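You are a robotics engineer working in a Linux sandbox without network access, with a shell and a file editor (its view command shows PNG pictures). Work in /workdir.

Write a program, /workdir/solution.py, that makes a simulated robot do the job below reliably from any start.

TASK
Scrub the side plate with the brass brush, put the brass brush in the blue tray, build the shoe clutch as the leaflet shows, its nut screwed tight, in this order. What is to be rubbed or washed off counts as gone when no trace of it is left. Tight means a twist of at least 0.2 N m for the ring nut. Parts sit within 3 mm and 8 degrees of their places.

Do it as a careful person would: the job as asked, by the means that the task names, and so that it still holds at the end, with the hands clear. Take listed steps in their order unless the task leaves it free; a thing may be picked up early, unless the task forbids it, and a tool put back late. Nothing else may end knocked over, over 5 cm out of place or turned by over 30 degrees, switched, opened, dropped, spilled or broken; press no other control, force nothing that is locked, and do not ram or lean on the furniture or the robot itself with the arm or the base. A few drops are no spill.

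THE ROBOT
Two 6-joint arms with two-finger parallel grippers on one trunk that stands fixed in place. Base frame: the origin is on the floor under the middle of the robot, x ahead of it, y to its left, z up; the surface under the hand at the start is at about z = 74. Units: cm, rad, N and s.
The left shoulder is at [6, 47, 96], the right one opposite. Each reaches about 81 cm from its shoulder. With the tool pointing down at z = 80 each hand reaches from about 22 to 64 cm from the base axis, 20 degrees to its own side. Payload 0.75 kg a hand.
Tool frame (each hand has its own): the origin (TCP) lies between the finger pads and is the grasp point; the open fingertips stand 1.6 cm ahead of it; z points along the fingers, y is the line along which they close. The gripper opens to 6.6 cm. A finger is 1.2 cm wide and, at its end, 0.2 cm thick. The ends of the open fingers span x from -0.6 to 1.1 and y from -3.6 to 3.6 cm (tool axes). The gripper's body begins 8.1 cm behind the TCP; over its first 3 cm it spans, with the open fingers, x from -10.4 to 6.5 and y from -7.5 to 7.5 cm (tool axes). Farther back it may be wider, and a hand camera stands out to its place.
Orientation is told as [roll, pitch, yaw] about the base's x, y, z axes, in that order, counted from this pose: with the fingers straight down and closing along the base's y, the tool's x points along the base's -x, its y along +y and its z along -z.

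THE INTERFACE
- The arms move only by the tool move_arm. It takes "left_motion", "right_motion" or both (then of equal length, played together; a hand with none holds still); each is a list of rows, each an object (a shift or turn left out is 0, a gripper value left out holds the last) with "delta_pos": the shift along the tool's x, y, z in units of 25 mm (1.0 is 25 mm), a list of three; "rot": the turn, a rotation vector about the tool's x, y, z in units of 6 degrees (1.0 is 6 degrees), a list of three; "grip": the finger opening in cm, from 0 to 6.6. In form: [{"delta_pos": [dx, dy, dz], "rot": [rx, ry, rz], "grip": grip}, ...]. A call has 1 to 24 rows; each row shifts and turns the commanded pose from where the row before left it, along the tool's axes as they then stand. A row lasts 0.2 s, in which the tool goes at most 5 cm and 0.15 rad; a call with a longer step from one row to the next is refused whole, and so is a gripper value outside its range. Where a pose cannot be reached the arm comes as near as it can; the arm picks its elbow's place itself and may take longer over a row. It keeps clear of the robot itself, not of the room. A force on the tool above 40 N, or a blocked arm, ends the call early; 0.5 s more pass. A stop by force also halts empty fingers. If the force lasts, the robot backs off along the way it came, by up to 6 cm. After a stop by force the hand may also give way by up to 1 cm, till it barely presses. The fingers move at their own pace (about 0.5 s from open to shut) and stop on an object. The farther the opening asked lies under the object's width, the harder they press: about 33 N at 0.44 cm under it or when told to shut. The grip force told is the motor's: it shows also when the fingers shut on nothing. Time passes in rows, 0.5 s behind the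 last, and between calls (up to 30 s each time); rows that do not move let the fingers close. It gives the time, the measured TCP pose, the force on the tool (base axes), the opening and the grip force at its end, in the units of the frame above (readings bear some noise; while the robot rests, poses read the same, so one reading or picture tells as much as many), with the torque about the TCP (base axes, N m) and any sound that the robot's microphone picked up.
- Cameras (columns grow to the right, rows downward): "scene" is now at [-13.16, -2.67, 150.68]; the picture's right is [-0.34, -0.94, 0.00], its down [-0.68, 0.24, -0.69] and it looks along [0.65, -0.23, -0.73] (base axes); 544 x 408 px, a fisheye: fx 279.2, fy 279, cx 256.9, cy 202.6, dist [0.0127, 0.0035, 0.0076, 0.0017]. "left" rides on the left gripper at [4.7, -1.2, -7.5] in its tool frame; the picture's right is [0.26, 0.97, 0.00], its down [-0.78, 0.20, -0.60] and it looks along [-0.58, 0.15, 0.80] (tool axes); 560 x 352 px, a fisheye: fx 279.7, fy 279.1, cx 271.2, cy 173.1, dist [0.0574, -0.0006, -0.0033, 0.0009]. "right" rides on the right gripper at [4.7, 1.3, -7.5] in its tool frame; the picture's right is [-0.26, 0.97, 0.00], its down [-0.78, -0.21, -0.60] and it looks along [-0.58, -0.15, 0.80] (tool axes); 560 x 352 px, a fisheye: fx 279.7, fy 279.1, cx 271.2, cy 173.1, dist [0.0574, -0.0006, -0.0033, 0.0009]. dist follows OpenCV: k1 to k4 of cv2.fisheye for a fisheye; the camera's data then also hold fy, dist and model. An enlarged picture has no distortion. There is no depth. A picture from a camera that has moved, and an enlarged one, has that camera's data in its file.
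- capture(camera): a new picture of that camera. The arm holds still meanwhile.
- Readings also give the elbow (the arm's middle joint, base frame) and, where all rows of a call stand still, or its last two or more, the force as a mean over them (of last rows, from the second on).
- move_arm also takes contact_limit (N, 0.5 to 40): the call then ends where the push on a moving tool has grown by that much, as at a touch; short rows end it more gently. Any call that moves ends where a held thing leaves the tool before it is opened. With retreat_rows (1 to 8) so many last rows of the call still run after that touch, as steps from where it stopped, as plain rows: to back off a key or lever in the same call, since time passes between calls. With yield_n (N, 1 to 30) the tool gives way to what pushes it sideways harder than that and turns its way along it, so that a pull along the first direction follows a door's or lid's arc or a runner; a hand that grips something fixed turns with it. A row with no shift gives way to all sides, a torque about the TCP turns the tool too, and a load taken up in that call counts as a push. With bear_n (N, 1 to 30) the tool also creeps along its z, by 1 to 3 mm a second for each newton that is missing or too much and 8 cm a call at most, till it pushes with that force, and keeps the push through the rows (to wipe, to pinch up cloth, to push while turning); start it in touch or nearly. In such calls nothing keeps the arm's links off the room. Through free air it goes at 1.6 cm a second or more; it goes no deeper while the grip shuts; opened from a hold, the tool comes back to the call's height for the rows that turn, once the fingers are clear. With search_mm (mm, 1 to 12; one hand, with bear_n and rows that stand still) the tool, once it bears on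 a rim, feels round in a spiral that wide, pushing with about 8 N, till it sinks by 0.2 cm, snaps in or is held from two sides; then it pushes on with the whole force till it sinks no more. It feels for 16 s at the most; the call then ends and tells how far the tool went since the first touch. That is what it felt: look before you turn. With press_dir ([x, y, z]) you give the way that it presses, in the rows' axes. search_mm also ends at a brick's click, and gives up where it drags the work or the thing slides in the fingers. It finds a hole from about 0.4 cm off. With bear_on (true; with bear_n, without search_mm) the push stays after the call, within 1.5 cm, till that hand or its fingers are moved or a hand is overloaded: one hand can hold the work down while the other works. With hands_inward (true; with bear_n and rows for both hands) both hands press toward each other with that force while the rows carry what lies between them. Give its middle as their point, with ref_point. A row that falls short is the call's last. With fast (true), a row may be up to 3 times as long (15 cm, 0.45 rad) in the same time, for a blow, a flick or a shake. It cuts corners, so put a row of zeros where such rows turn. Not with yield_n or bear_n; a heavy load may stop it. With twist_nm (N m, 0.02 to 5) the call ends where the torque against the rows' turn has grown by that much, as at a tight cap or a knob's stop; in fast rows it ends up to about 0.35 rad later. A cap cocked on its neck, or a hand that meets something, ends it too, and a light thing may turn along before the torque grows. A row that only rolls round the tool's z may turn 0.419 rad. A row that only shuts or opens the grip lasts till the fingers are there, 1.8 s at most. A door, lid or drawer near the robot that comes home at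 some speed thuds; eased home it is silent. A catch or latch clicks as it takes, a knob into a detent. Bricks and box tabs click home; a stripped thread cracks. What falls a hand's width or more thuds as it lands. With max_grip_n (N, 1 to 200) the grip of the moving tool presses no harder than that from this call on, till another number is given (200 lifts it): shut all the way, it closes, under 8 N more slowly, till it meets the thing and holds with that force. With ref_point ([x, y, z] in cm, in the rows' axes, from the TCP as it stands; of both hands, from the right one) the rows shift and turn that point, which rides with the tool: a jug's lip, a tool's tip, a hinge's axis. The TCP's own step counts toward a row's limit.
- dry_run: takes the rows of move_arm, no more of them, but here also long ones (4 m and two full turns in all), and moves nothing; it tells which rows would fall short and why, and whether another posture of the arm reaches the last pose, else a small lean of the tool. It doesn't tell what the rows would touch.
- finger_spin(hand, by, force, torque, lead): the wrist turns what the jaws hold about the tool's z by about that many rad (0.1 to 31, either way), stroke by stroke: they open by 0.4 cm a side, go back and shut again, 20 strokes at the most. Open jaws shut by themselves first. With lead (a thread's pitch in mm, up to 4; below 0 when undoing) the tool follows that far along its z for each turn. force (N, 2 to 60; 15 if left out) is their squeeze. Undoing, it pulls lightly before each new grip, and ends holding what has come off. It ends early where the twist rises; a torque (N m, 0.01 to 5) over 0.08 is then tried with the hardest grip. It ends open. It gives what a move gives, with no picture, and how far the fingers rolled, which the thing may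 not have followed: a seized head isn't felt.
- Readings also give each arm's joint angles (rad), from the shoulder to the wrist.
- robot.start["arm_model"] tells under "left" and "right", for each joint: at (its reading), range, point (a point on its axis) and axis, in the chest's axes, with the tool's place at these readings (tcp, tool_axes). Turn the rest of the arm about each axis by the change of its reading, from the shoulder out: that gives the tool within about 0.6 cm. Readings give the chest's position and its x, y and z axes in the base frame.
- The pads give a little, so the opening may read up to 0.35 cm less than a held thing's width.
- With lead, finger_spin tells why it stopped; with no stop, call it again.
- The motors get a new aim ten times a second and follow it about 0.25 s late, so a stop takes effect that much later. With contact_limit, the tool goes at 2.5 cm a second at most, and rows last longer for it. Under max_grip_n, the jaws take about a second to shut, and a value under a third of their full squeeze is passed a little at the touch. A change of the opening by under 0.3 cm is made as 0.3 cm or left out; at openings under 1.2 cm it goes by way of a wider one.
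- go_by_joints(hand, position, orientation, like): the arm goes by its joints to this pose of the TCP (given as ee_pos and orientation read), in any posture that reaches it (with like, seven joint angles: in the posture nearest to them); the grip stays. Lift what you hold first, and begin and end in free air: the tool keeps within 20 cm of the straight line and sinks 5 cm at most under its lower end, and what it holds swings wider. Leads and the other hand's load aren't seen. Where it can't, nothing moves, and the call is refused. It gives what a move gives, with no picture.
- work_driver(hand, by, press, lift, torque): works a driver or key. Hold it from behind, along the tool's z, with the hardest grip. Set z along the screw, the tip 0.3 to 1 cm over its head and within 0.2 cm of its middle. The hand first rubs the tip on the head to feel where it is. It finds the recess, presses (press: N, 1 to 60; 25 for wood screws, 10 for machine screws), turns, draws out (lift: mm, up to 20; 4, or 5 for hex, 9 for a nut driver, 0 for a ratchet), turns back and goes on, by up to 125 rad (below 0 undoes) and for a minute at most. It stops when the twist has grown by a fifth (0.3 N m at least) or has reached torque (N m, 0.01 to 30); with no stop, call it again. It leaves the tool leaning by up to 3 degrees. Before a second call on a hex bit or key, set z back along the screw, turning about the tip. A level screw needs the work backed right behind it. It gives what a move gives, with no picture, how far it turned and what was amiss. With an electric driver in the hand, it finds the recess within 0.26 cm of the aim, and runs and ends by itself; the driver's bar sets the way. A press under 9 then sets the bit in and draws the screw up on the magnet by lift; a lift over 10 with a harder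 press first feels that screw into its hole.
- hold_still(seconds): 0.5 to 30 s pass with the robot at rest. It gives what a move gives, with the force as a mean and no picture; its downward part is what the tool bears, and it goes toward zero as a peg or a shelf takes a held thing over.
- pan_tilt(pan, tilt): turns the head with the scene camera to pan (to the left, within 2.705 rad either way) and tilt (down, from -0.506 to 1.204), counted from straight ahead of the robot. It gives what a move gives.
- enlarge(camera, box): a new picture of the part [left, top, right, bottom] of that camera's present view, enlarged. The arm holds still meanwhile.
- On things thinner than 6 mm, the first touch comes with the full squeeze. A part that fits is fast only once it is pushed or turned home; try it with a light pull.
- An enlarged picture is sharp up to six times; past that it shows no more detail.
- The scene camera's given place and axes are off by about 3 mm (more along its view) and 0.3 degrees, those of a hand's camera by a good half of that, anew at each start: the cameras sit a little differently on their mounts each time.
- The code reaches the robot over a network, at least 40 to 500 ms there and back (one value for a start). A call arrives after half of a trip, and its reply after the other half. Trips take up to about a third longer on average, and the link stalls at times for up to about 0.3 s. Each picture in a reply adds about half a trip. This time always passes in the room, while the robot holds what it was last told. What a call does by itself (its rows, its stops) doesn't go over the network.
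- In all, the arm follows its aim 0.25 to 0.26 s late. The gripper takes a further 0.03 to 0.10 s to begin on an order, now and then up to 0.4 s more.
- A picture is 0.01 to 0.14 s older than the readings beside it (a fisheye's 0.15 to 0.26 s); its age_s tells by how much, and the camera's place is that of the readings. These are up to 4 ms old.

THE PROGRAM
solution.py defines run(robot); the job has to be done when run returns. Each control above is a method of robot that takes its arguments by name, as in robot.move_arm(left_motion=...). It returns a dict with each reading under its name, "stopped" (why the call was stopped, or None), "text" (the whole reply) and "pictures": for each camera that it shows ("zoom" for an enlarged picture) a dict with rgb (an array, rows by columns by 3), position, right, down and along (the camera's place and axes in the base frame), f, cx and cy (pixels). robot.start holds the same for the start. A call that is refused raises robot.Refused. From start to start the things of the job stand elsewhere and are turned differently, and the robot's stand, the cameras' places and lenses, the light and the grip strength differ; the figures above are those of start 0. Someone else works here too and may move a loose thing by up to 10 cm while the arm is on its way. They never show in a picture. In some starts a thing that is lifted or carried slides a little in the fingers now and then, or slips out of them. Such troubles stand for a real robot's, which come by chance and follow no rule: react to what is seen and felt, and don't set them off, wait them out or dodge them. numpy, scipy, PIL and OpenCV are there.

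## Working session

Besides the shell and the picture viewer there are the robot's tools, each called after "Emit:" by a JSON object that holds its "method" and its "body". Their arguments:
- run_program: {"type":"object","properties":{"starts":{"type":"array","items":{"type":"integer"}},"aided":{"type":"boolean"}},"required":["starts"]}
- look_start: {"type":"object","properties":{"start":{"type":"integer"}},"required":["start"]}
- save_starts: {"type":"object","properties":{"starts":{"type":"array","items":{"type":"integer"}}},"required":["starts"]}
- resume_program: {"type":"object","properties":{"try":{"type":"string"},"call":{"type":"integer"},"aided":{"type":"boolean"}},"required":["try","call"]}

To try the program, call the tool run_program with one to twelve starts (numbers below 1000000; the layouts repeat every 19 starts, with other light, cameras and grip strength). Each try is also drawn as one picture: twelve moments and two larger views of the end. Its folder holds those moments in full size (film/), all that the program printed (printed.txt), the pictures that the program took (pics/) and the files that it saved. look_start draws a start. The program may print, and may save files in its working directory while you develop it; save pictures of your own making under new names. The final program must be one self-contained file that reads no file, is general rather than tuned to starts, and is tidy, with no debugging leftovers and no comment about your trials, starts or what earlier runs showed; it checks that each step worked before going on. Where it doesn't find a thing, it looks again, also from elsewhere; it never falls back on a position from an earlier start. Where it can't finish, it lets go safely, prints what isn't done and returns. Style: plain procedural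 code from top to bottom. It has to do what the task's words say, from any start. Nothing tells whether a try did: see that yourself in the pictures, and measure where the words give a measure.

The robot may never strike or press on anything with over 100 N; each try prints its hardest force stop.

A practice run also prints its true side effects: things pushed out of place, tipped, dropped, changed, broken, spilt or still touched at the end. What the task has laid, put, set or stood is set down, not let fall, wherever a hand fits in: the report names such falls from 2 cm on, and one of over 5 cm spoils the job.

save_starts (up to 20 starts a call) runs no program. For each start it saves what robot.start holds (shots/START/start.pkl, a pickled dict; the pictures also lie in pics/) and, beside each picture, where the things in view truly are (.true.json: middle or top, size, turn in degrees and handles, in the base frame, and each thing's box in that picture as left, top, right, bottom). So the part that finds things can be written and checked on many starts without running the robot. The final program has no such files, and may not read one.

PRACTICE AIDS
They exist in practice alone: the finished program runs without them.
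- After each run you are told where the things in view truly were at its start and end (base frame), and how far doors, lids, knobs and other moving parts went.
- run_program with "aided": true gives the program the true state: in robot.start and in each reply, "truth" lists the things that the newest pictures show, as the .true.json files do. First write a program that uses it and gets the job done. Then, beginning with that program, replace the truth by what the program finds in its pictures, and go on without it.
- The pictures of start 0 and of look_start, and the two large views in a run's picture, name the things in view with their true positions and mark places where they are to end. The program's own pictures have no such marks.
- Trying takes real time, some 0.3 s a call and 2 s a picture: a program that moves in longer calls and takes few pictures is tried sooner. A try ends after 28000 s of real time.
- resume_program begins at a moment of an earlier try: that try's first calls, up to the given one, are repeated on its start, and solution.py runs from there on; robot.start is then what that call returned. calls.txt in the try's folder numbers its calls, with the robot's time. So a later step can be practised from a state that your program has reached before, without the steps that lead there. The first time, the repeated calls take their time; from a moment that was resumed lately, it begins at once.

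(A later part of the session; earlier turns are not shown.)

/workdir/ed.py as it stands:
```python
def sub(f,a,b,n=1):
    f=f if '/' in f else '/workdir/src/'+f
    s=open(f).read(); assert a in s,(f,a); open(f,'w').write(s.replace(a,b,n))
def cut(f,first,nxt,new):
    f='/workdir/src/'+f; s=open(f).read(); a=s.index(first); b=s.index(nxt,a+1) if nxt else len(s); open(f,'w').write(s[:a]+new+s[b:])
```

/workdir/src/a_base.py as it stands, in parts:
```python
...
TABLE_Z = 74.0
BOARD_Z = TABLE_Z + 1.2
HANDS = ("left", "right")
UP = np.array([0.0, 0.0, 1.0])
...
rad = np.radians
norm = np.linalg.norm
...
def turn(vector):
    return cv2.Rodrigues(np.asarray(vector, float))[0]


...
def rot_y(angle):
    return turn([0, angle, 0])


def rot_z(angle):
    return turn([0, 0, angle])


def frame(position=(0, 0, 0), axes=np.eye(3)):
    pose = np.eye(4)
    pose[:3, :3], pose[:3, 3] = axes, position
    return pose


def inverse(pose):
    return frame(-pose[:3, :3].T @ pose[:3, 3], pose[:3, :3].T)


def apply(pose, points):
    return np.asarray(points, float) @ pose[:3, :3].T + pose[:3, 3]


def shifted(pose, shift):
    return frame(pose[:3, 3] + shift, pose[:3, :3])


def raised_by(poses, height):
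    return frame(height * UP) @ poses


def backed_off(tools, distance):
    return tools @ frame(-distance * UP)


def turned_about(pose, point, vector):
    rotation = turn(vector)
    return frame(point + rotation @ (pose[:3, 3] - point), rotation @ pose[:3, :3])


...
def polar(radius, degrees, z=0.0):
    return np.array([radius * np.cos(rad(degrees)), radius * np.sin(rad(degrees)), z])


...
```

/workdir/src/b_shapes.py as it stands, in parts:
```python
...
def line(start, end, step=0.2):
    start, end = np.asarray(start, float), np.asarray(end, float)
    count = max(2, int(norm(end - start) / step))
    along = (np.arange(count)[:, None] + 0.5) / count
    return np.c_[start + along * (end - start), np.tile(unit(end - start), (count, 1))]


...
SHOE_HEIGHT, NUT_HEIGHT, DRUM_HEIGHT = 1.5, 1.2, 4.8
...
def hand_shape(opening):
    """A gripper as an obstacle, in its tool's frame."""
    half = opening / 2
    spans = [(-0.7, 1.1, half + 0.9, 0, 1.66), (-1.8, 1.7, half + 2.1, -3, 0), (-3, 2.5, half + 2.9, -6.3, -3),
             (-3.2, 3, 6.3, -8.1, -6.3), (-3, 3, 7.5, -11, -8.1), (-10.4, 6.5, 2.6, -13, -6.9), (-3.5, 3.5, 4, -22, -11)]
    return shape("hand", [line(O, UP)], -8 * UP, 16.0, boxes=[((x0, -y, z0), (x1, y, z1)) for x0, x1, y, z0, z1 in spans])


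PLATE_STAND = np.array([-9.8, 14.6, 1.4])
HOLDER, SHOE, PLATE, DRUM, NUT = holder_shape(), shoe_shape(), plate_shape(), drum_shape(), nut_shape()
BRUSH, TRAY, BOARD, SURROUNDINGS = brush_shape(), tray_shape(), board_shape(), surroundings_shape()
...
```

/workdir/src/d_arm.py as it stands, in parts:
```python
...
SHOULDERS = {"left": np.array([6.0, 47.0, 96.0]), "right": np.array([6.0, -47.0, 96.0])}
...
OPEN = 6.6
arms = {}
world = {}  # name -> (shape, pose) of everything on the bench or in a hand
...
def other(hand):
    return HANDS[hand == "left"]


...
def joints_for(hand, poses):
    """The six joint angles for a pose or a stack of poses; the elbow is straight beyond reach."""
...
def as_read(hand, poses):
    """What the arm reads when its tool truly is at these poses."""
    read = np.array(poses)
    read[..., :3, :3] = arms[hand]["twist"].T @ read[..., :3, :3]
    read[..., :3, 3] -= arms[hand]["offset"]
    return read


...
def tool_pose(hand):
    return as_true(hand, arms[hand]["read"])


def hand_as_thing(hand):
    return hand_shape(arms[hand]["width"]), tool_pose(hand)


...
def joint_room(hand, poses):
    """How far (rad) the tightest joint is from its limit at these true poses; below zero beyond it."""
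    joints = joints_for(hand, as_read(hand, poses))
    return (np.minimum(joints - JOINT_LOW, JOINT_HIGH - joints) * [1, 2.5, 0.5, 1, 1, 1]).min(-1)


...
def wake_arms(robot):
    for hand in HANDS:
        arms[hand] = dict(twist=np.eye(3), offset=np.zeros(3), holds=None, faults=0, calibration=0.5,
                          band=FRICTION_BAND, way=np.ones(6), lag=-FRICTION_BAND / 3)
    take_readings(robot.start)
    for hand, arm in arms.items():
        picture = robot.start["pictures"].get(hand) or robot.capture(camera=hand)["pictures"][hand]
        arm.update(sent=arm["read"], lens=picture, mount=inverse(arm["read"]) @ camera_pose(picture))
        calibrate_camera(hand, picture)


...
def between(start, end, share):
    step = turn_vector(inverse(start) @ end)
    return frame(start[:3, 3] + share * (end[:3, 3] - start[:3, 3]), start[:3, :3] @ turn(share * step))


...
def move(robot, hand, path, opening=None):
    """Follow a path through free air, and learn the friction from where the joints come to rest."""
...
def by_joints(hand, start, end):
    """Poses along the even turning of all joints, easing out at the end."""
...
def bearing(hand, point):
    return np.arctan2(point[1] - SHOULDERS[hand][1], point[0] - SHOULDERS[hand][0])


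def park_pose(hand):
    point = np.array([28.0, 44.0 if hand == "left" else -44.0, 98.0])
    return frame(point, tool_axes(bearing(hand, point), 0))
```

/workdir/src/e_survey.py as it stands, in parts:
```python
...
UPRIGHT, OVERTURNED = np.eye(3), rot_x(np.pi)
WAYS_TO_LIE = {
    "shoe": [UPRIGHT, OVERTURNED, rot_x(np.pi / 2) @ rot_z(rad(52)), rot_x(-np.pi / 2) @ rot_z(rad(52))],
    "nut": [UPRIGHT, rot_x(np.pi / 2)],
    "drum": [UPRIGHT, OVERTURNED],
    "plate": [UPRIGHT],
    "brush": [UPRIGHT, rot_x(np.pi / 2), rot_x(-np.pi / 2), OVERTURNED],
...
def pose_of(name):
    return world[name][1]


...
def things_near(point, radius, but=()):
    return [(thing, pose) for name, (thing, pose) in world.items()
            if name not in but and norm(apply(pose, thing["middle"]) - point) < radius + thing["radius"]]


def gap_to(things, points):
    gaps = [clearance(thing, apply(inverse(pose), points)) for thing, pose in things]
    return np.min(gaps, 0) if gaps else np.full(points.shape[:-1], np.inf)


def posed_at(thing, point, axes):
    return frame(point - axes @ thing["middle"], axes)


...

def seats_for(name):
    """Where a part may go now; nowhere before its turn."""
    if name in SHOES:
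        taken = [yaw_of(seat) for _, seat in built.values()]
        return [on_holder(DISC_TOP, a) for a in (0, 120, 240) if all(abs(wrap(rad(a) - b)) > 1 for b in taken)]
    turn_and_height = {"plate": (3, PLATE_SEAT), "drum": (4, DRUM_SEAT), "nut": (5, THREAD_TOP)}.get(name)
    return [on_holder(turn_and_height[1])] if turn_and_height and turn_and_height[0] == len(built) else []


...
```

View /workdir/v/a.png

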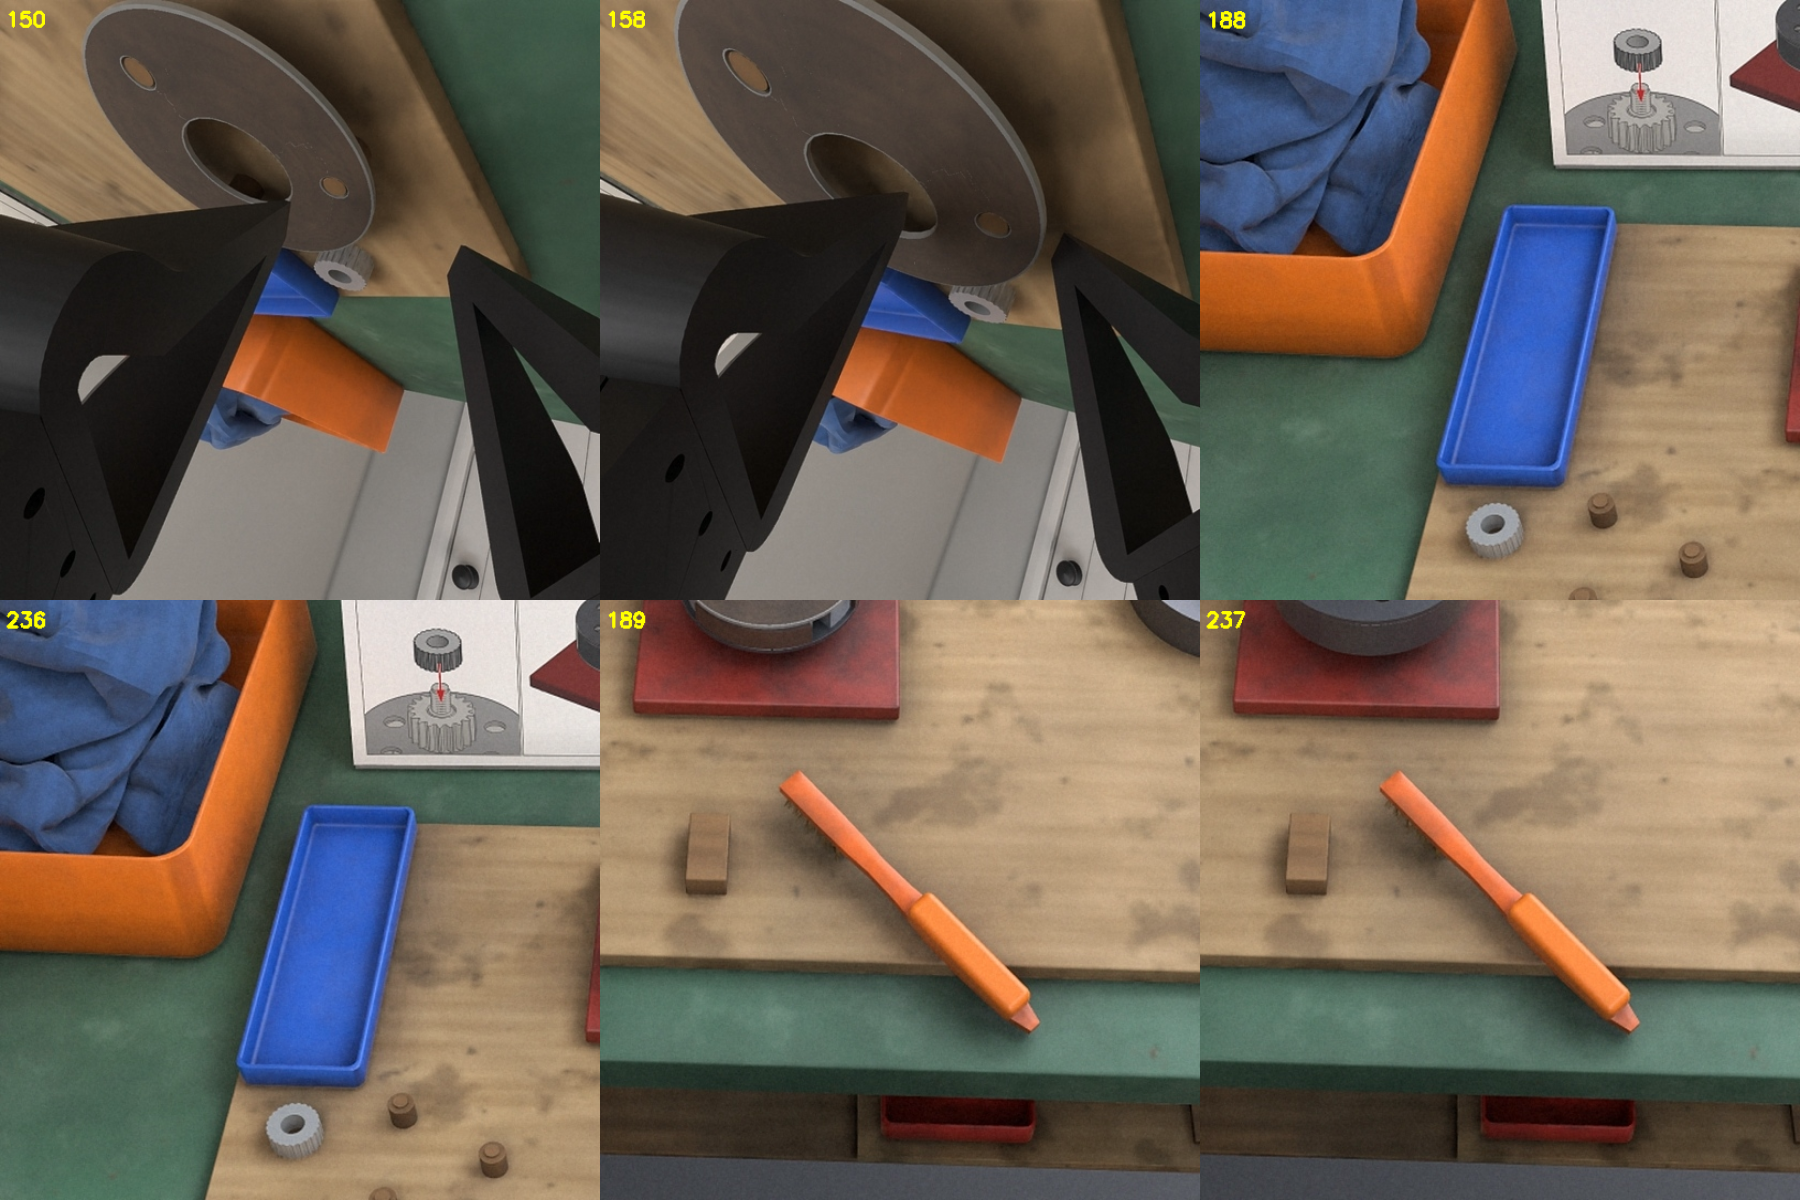

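```bash
cd /workdir && cat > src/f_plan.py <<'E'
# ---------------------------------------------------------------- choosing grasps and ways
# A grasp is the tool's pose in the thing's frame, the width between the pads, and a cost.

TIP = np.array([0.28, 0.0, 1.66])  # the middle between the fingertips, in the tool's frame
STAND_OFF = 4.5
BRISTLES = np.array([6.35, 0.0, 0.0])
chance = np.random.default_rng(0)


def finger_points(opening):
    """Points on the two fingers, in the tool's frame."""
    points = []
    for back in (0, 0.5, 1.1, 1.8, 2.5, 3.1, 3.7, 4.3, 4.9, 5.7, 6.6):
        xs = np.linspace(-0.205 - 0.36 * back, 0.757 + 0.21 * back, 3 + int(0.7 * back))
        points += [(x, opening / 2 + min(0.29 + 0.42 * back, 2.8), TIP[2] - back) for x in xs]
        points += [(x, opening / 2 + 0.02 + 0.096 * back, TIP[2] - back) for x in xs[[0, -1]]]
    return np.array([points, np.array(points) * [1, -1, 1]])


def body_points():
    """Points on the gripper's body, its camera and its camera bracket."""
    boxes = [((-3, 3, 4), (-7.5, 7.5, 8), (-11, -8.1, 2)), ((-10.4, -4.8, 4), (-2.6, 2.6, 3), (-13, -8.1, 2)),
             ((4.3, 6.5, 2), (-2.6, 2.6, 3), (-11, -8.1, 2)), ((3.6, 5.6, 2), (-2.4, 2.4, 3), (-6.9, -6.9, 1)),
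             ((-3.2, 2.6, 3), (-6.3, 6.3, 6), (-6.3, -6.3, 1)), ((-3.5, 3.5, 2), (-4, 4, 2), (-20, -14, 3))]
    return np.vstack([list(itertools.product(*(np.linspace(*span) for span in box))) for box in boxes])


BODY = body_points()
PAD_CORNERS = [(-1.5, 0, -2), (-0.205, 0, 1.66), (0.757, 0, 1.66), (1.51, 0, -2)]
PAD = np.vstack([line(a, b, 0.05)[:, :3] for a, b in zip(PAD_CORNERS, PAD_CORNERS[1:])])


def placed(poses, points):
    """The same points in each of a stack of poses."""
    return np.einsum("nij,kj->nki", poses[:, :3, :3], points) + poses[:, None, :3, 3]


def hand_gaps(tools, opening, things):
    """For each tool pose, the least gap between the things and the fingers, and the body."""
    fingers = gap_to(things, placed(tools, finger_points(opening).reshape(-1, 3))).min(1)
    return fingers, gap_to(things, placed(tools, BODY)).min(1)


def pinches(point, closing, width, pitches, cost=0.0):
    """Grasps from above with the pads on either side of a point, swung about the closing line by the pitches."""
    for pitch, flip in itertools.product(rad(pitches), (1, -1)):
        z = turn(pitch * closing) @ -UP
        axes = np.c_[np.cross(flip * closing, z), flip * closing, z]
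        tip = point + 0.6 * np.sin(pitch) * np.cross(UP, closing)
        yield frame(tip - axes @ TIP, axes), width, cost + 0.25 * np.sin(pitch) ** 2 + 0.1 * (axes[2, 0] > 0.1)


def wall_pinches(angle, inner, outer, top, depth, lean, cost=0.0):
    """Grasps across a curved wall, so deep below its top, with the hand leaning outward to clear the shaft.

    The inner pad bears on the wall with both its edges, so the wall centres itself on that chord."""
    outward, ahead = polar(1, angle), polar(1, angle + 90)
    for pose, _, total in pinches(O, outward, 0, SWINGS, cost):
        pad = apply(pose, PAD)
        rise = top - depth - pad[:, 2].min()
        span = pad[pad[:, 2] + rise < top] @ ahead
        chord = np.sqrt(inner ** 2 - np.ptp(span) ** 2 / 4)
        pose = shifted(pose, (chord + outer) / 2 * outward - (span.min() + span.max()) / 2 * ahead + rise * UP)
        yield turned_about(pose, polar(chord, angle, top), rad(lean) * ahead), round(outer - chord, 1), total


def when_turned(way, grasps):
    """Grasps that are told for a thing turned that way, in the thing's own frame."""
    return [(frame(axes=way.T) @ pose, width, cost) for pose, width, cost in grasps]


def grasp_table(groups):
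    poses, widths, costs = zip(*itertools.chain(*groups))
    return dict(pose=np.array(poses), width=np.array(widths), cost=np.array(costs))


def some(grasps, which):
    return {key: values[which] for key, values in grasps.items()}


def both_ways(*pitches):
    return sorted({sign * pitch for pitch in pitches for sign in (1, -1)})


SWINGS = both_ways(0, 12, 24, 33, 40, 47, 54)
ALL_ROUND = SWINGS + both_ways(60, 120, 130, 140, 150, 165, 180)
ACROSS = polar(1, 90)
GRASPS = {
    "shoe": grasp_table(wall_pinches(a, 2.443, 4.895, SHOE_HEIGHT, 0.75, 5, abs(a - 38) / 150) for a in range(20, 66, 9)),
    "plate": grasp_table(wall_pinches(a, 1.87, 4.8, 0.2, 0.57, 13) for a in range(0, 360, 3) if a % 120 > 90),
    "drum": grasp_table(pinches(3.45 * UP, polar(1, a), 4.0, SWINGS) for a in range(0, 180, 10)),
    "nut": grasp_table(pinches(0.62 * UP, polar(1, a), 2.81, ALL_ROUND) for a in range(0, 180, 10)),
    "brush": grasp_table([pinches([-5.5, 0, 2.0], ACROSS, 1.6, SWINGS, 0.1), pinches([-2, 0, 2.0], ACROSS, 1.6, SWINGS),
                          pinches(BRISTLES + 1.15 * UP, ACROSS, 1.3, SWINGS, 0.25)]),
}
SCRUBBING_GRASP = some(grasp_table([pinches(BRISTLES + 1.15 * UP, ACROSS, 1.3, [-5])]), [0])
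FLAT_PLATE_GRASPS = grasp_table(wall_pinches(a, 1.87, 4.8, 0.2, 0.02, 0) for a in range(0, 360, 20))
GRASPS_WHEN_FALLEN = {
    "brush": grasp_table(when_turned(way, pinches(way @ [x, 0, 2.2] - 0.25 * UP, ACROSS, 1.7, SWINGS))
                         for way in WAYS_TO_LIE["brush"][1:] for x in (-5.5, -2)),
    "shoe": grasp_table([when_turned(OVERTURNED, wall_pinches(-a, 2.443, 4.895, 0, 0.7, 0)) for a in (15, 38, 65)]
                        + [when_turned(way, pinches(way @ polar(3.6, a, 0.75), ACROSS, 1.5, SWINGS))
                           for way in WAYS_TO_LIE["shoe"][2:] for a in (0, 12, 65, 78)]),
}


def opening_for(width):
    return min(OPEN, width + 1.5)


def reach_ease(hand, tools, rise):
    """1 where the arm has room to spare at these poses, above and behind them; below 0 where it has none."""
    rooms = [joint_room(hand, poses) for poses in (tools, raised_by(tools, rise), backed_off(tools, STAND_OFF))]
    return np.where(tools[..., 2, 2] < -0.45, np.minimum(np.min(rooms, 0) / 0.25, 1), -9)


def grasp_ease(hand, name, poses, grasps, rise=2.0, play=None):
    """As reach_ease, for grasps of a thing at these poses, counting also the room around the hand."""
    tools = poses @ grasps["pose"]
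    ease = reach_ease(hand, tools, rise)
    for width in np.unique(grasps["width"]):
        which = np.flatnonzero((ease > -0.3) & (grasps["width"] == width))
        if len(which):
            things = things_near(tools[which, :3, 3].mean(0), 20 + np.ptp(tools[which, :3, 3], axis=0).max(), but=[name])
            opening = opening_for(width) if play is None else width + play
            fingers, body = hand_gaps(tools[which], opening, things)
            behind = hand_gaps(backed_off(tools[which], 2.0), opening, things)[0]
            ease[which] = np.min([ease[which], (np.minimum(fingers, behind) - 0.03) / 0.22, (body - 0.3) / 1.2], 0)
    return ease


def taking_ease(hand, name, grasps):
    """As grasp_ease, where the thing lies now. A way of taking it that has failed before counts for less."""
    ease = grasp_ease(hand, name, pose_of(name), grasps)
    for tool in arms[hand]["failed"]:
        change = inverse(tool) @ pose_of(name) @ grasps["pose"]
        ease -= 0.3 * ((norm(change[:, :3, 3], axis=1) < 2.5) & (np.trace(change, axis1=1, axis2=2) > 3.85))
    return ease


def goal_options(name, goals, grasps, rise, hands):
    """For each hand, the ease of each grasp at the goal that suits it best, and that goal's number."""
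    options = {}
    for hand in hands:
        eases = np.array([reach_ease(hand, goal @ grasps["pose"], rise) for goal in goals])
        for k in range(len(goals)):
            worthwhile = (eases[k] > -0.3) & (eases[k] >= np.sort(eases, 0)[-min(3, len(goals))])
            eases[k, ~worthwhile] = -9
            eases[k, worthwhile] = grasp_ease(hand, name, goals[k], some(grasps, worthwhile), rise, 0.15)
        options[hand] = (eases.max(0), eases.argmax(0))
    return options


def free_spots(name):
    """Upright poses of a thing on the board or on the table to its left, well clear of the other things.

    The plate can be taken well only from its posts."""
    thing = world[name][0]
    if thing is PLATE:
        return np.array([pose_of("board") @ frame(PLATE_STAND, rot_z(rad(yaw))) for yaw in range(0, 360, 15)])
    lying = rot_y(rad(-5.5)) if thing is BRUSH else UPRIGHT
    lift = -apply(frame(axes=lying), thing["skin"] - thing["middle"])[:, 2].min()
    others = things_near(O, np.inf, but=[name, "board"]) + [(dict(BOARD, boxes=BOARD["boxes"][2:]), pose_of("board"))]
    found = []
    for low, high, z in (((-15, -25), (15, 25), 0.0), ((-21, 27.5), (1, 41), TABLE_Z - BOARD_Z)):
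        spots = np.array([posed_at(thing, np.array([x, y, z + lift]), rot_z(rad(yaw)) @ lying)
                          for x in np.arange(low[0] + 2, high[0], 2.5) for y in np.arange(low[1] + 3, high[1], 2.5)
                          for yaw in range(0, 360, 90 if thing["period"] == 0 else 15)])
        points = placed(spots, thing["skin"][::1 + len(thing["skin"]) // 40])
        inside = ((points[..., :2] > low) & (points[..., :2] < high)).all((1, 2))
        points[..., 2] = 1.2
        found += list(pose_of("board") @ spots[inside][gap_to(others, apply(pose_of("board"), points[inside])).min(1) > 1.8])
    return np.array(found)


def plan_move(name, goals, final_grasps, rise, hands=HANDS, detours=2):
    """The next move that brings a thing to one of the goals, by way of free spots if need be.

    Gives (merit, hand, grasp, pose to bring it to, whether that is a goal)."""
    finals = goal_options(name, goals, final_grasps, rise, hands)
    plans = [(-9, None, None, None, False)]
    for hand, (ease, goal) in finals.items():
        usable = np.flatnonzero(ease > -0.3)
        grasps = some(final_grasps, usable)
        both = np.minimum(ease[usable], taking_ease(hand, name, grasps))
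        merits = np.where(both > 0, both + 0.45, 3 * both) - grasps["cost"]
        plans += [(merits[k], hand, some(grasps, k), goals[goal[usable[k]]], True) for k in np.argsort(-merits)[:1]]
    if max(plan[0] for plan in plans) < 0.95:
        plans += plans_by_spot(name, finals, final_grasps, detours)
    return max(plans, key=lambda plan: plan[0])


def plans_by_spot(name, finals, final_grasps, detours):
    """Moves that set a thing down where one of the final grasps can take it."""
    spots, grasps = free_spots(name), GRASPS[world[name][0]["name"]]
    if name == "plate" and not plate_is_on_posts():
        grasps = FLAT_PLATE_GRASPS

    def best_few(hand, table, ease):
        return [(hand, table, k, ease[k]) for k in np.argsort(table["cost"] - ease)[:24] if ease[k] > -0.2]

    def best_at_spots(options):
        merits = np.array([np.minimum(ease, reach_ease(hand, spots @ table["pose"][k], 2.0)) - table["cost"][k]
                           for hand, table, k, ease in options])
        return merits.max(0), [options[k] for k in merits.argmax(0)]

    def merit_at(spot, hand, table, k, ease):
        return min(ease, grasp_ease(hand, name, spot, some(table, [k]))[0]) - table["cost"][k]

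    firsts = [o for hand in HANDS for o in best_few(hand, grasps, taking_ease(hand, name, grasps))]
    seconds = [o for hand, (ease, _) in finals.items() for o in best_few(hand, final_grasps, ease)]
    if not (firsts and seconds and len(spots)):
        return []
    (first_merit, first), (second_merit, second) = best_at_spots(firsts), best_at_spots(seconds)
    way = 0.002 * norm(spots[:, :3, 3] - pose_of(name)[:3, 3], axis=1)
    plans = []
    for s in np.argsort(way - np.minimum(first_merit, second_merit) - 0.2 * (first_merit + second_merit))[:60]:
        merits, (hand, table, k, _) = (merit_at(spots[s], *first[s]), merit_at(spots[s], *second[s])), first[s]
        plans.append((0.8 * min(merits) + 0.2 * max(merits) - way[s], hand, some(table, k), spots[s], False))
    if detours > 1 and max(plan[0] for plan in plans) < 0.3:
        good = [s for s in np.argsort(-second_merit)[:300:10] if merit_at(spots[s], *second[s]) > 0.4]
        if good:
            merit, hand, grasp, spot, _ = plan_move(name, spots[good], grasps, 2.0, HANDS, 1)
            plans.append((min(merit, 1) - 0.4, hand, grasp, spot, False))
    return plans


def plan_hand_over(name, goals, final_grasps, rise, hands):
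    """How one hand can take a thing that has fallen over and hold it out for the other to take the right way.

    Gives (merit, giver, its grasp, the pose to hold the thing in, the taker's grasp, the goal that suits it or None)."""
    thing, plans = world[name][0], [(-9,) + (None,) * 5]
    if thing["name"] not in GRASPS_WHEN_FALLEN:
        return plans[0]
    fallen, plain = GRASPS_WHEN_FALLEN[thing["name"]], GRASPS[thing["name"]]
    points = apply(pose_of("board"), chance.uniform([-14, -14, 9], [-3, 14, 18], (4000, 3)))
    poses = np.array([posed_at(thing, *pair) for pair in zip(points, Rotation.from_quat(chance.normal(size=(4000, 4))).as_matrix())])
    things, finals = things_near(O, np.inf, but=[name]), goal_options(name, goals, final_grasps, rise, hands)

    def holding_ease(hand, grasp):
        tools = poses @ grasp["pose"]
        room = np.minimum(joint_room(hand, tools), joint_room(hand, backed_off(tools, 6)))
        own_side = 0.25 - np.sign(SHOULDERS[hand][1]) * tools[:, 1, 2]
        return np.min([room / 0.3, own_side / 0.6, (0.4 - tools[:, 2, 2]) / 0.6, np.ones(len(tools))], 0)

    def best_few(table, merits, aims):
        return [(merits[k], some(table, k), aims[k]) for k in np.argsort(-merits)[:16] if merits[k] > -0.3]

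    for giver, taker in (HANDS, HANDS[::-1]):
        takes = best_few(plain, 0.6 - plain["cost"], [None] * len(plain["cost"]))
        if taker in finals:
            takes += best_few(final_grasps, finals[taker][0] + 0.2 - final_grasps["cost"], np.array(goals)[finals[taker][1]])
        eases = [holding_ease(taker, take) for _, take, _ in takes]
        for first, give, _ in best_few(fallen, taking_ease(giver, name, fallen) - fallen["cost"], fallen["cost"]):
            giving = holding_ease(giver, give) - 0.02 * (points[:, 2] - BOARD_Z)
            for (second, take, goal), ease in zip(takes, eases):
                tools = np.array([backed_off(take["pose"], distance) for distance in (0, 2, 5)])
                fingers, body = hand_gaps(tools, opening_for(take["width"]), [(hand_shape(give["width"] + 1), give["pose"])])
                apart = min(fingers.min() / 0.5, (body.min() - 0.8) / 1.5, 1)
                for s in np.argsort(-np.minimum(giving, ease))[:4 * int(apart > 0)]:
                    clear = min(gaps.min() for gaps in hand_gaps(poses[s] @ np.array([give["pose"], *tools]), 4, things)) / 3
                    merits = (first, second, apart, giving[s], ease[s], min(clear, 1))
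                    plans.append((0.7 * min(merits) + 0.3 * np.mean(merits), giver, give, poses[s], take, goal))
    return max(plans, key=lambda plan: plan[0])


def raised(hand, pose, z):
    """The pose lifted to height z, and drawn toward the shoulder as far as the arm needs."""
    if z <= pose[2, 3]:
        return pose
    pose = raised_by(pose, z - pose[2, 3])
    for _ in range(20):
        if joints_for(hand, as_read(hand, pose))[2] < 0.75:
            pose = shifted(pose, polar(-0.5, np.degrees(bearing(hand, pose[:3, 3]))))
    return pose


def hand_points(hand, opening=None):
    """Points on the hand and on its load, in the tool's frame."""
    arm = arms[hand]
    load = [apply(arm["in_hand"], world[arm["holds"]][0]["skin"])] if arm["holds"] else []
    return np.vstack([BODY, *finger_points(opening or arm["width"]), *load])


def travel(robot, hand, goal, opening=None):
    """Go to a true pose by the lowest way that keeps the hand and its load clear of everything."""
    start, points = tool_pose(hand), hand_points(hand, opening)
    things, best = things_near(O, np.inf, but=[arms[hand]["holds"]]) + [hand_as_thing(other(hand))], (-np.inf, None)
    for back, z in itertools.product((0, 9), (0, 83, 87, 91, 95, 100)):
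        ends = [backed_off(end, back) if joint_room(hand, backed_off(end, back)) > 0 else end for end in (start, goal)]
        corners = [start, *(raised(hand, end, z) for end in ends), goal]
        path = [pose for a, b in zip(corners, corners[1:]) if not np.allclose(a, b) for pose in by_joints(hand, a, b)] or [goal]
        poses = np.array([start] + [between(a, b, share) for a, b in zip([start] + path, path) for share in (0.33, 0.67, 1)])
        gaps = gap_to(things, placed(poses, points)).min(1)
        wanted = np.minimum(*(gaps[end] + 0.25 * norm(poses[:, :3, 3] - poses[end, :3, 3], axis=1) for end in (0, -1)))
        spare = (gaps - np.minimum(wanted, 2.5)).min()
        best = max(best, (spare - 0.005 * z - 0.02 * back, path), key=lambda way: way[0])
        if spare > -0.3:
            break
    move(robot, hand, best[1], opening)


def park(robot, hand):
    if norm(tool_pose(hand)[:3, 3] - park_pose(hand)[:3, 3]) > 4:
        travel(robot, hand, park_pose(hand))


E
cat > t.py <<'E'
from ed import *
sub('d_arm.py','holds=None, faults=0, calibration=0.5,','holds=None, failed=[], calibration=0.5,')
sub('e_survey.py','''def seats_for(name):''','''def plate_is_on_posts():
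    stand = apply(pose_of("board"), PLATE_STAND)
    return norm(pose_of("plate")[:3, 3] - stand) < 2.5 and pose_of("plate")[2, 3] > stand[2] - 0.5


def seats_for(name):''')
E
python3 t.py
```

```text
(no output)
```

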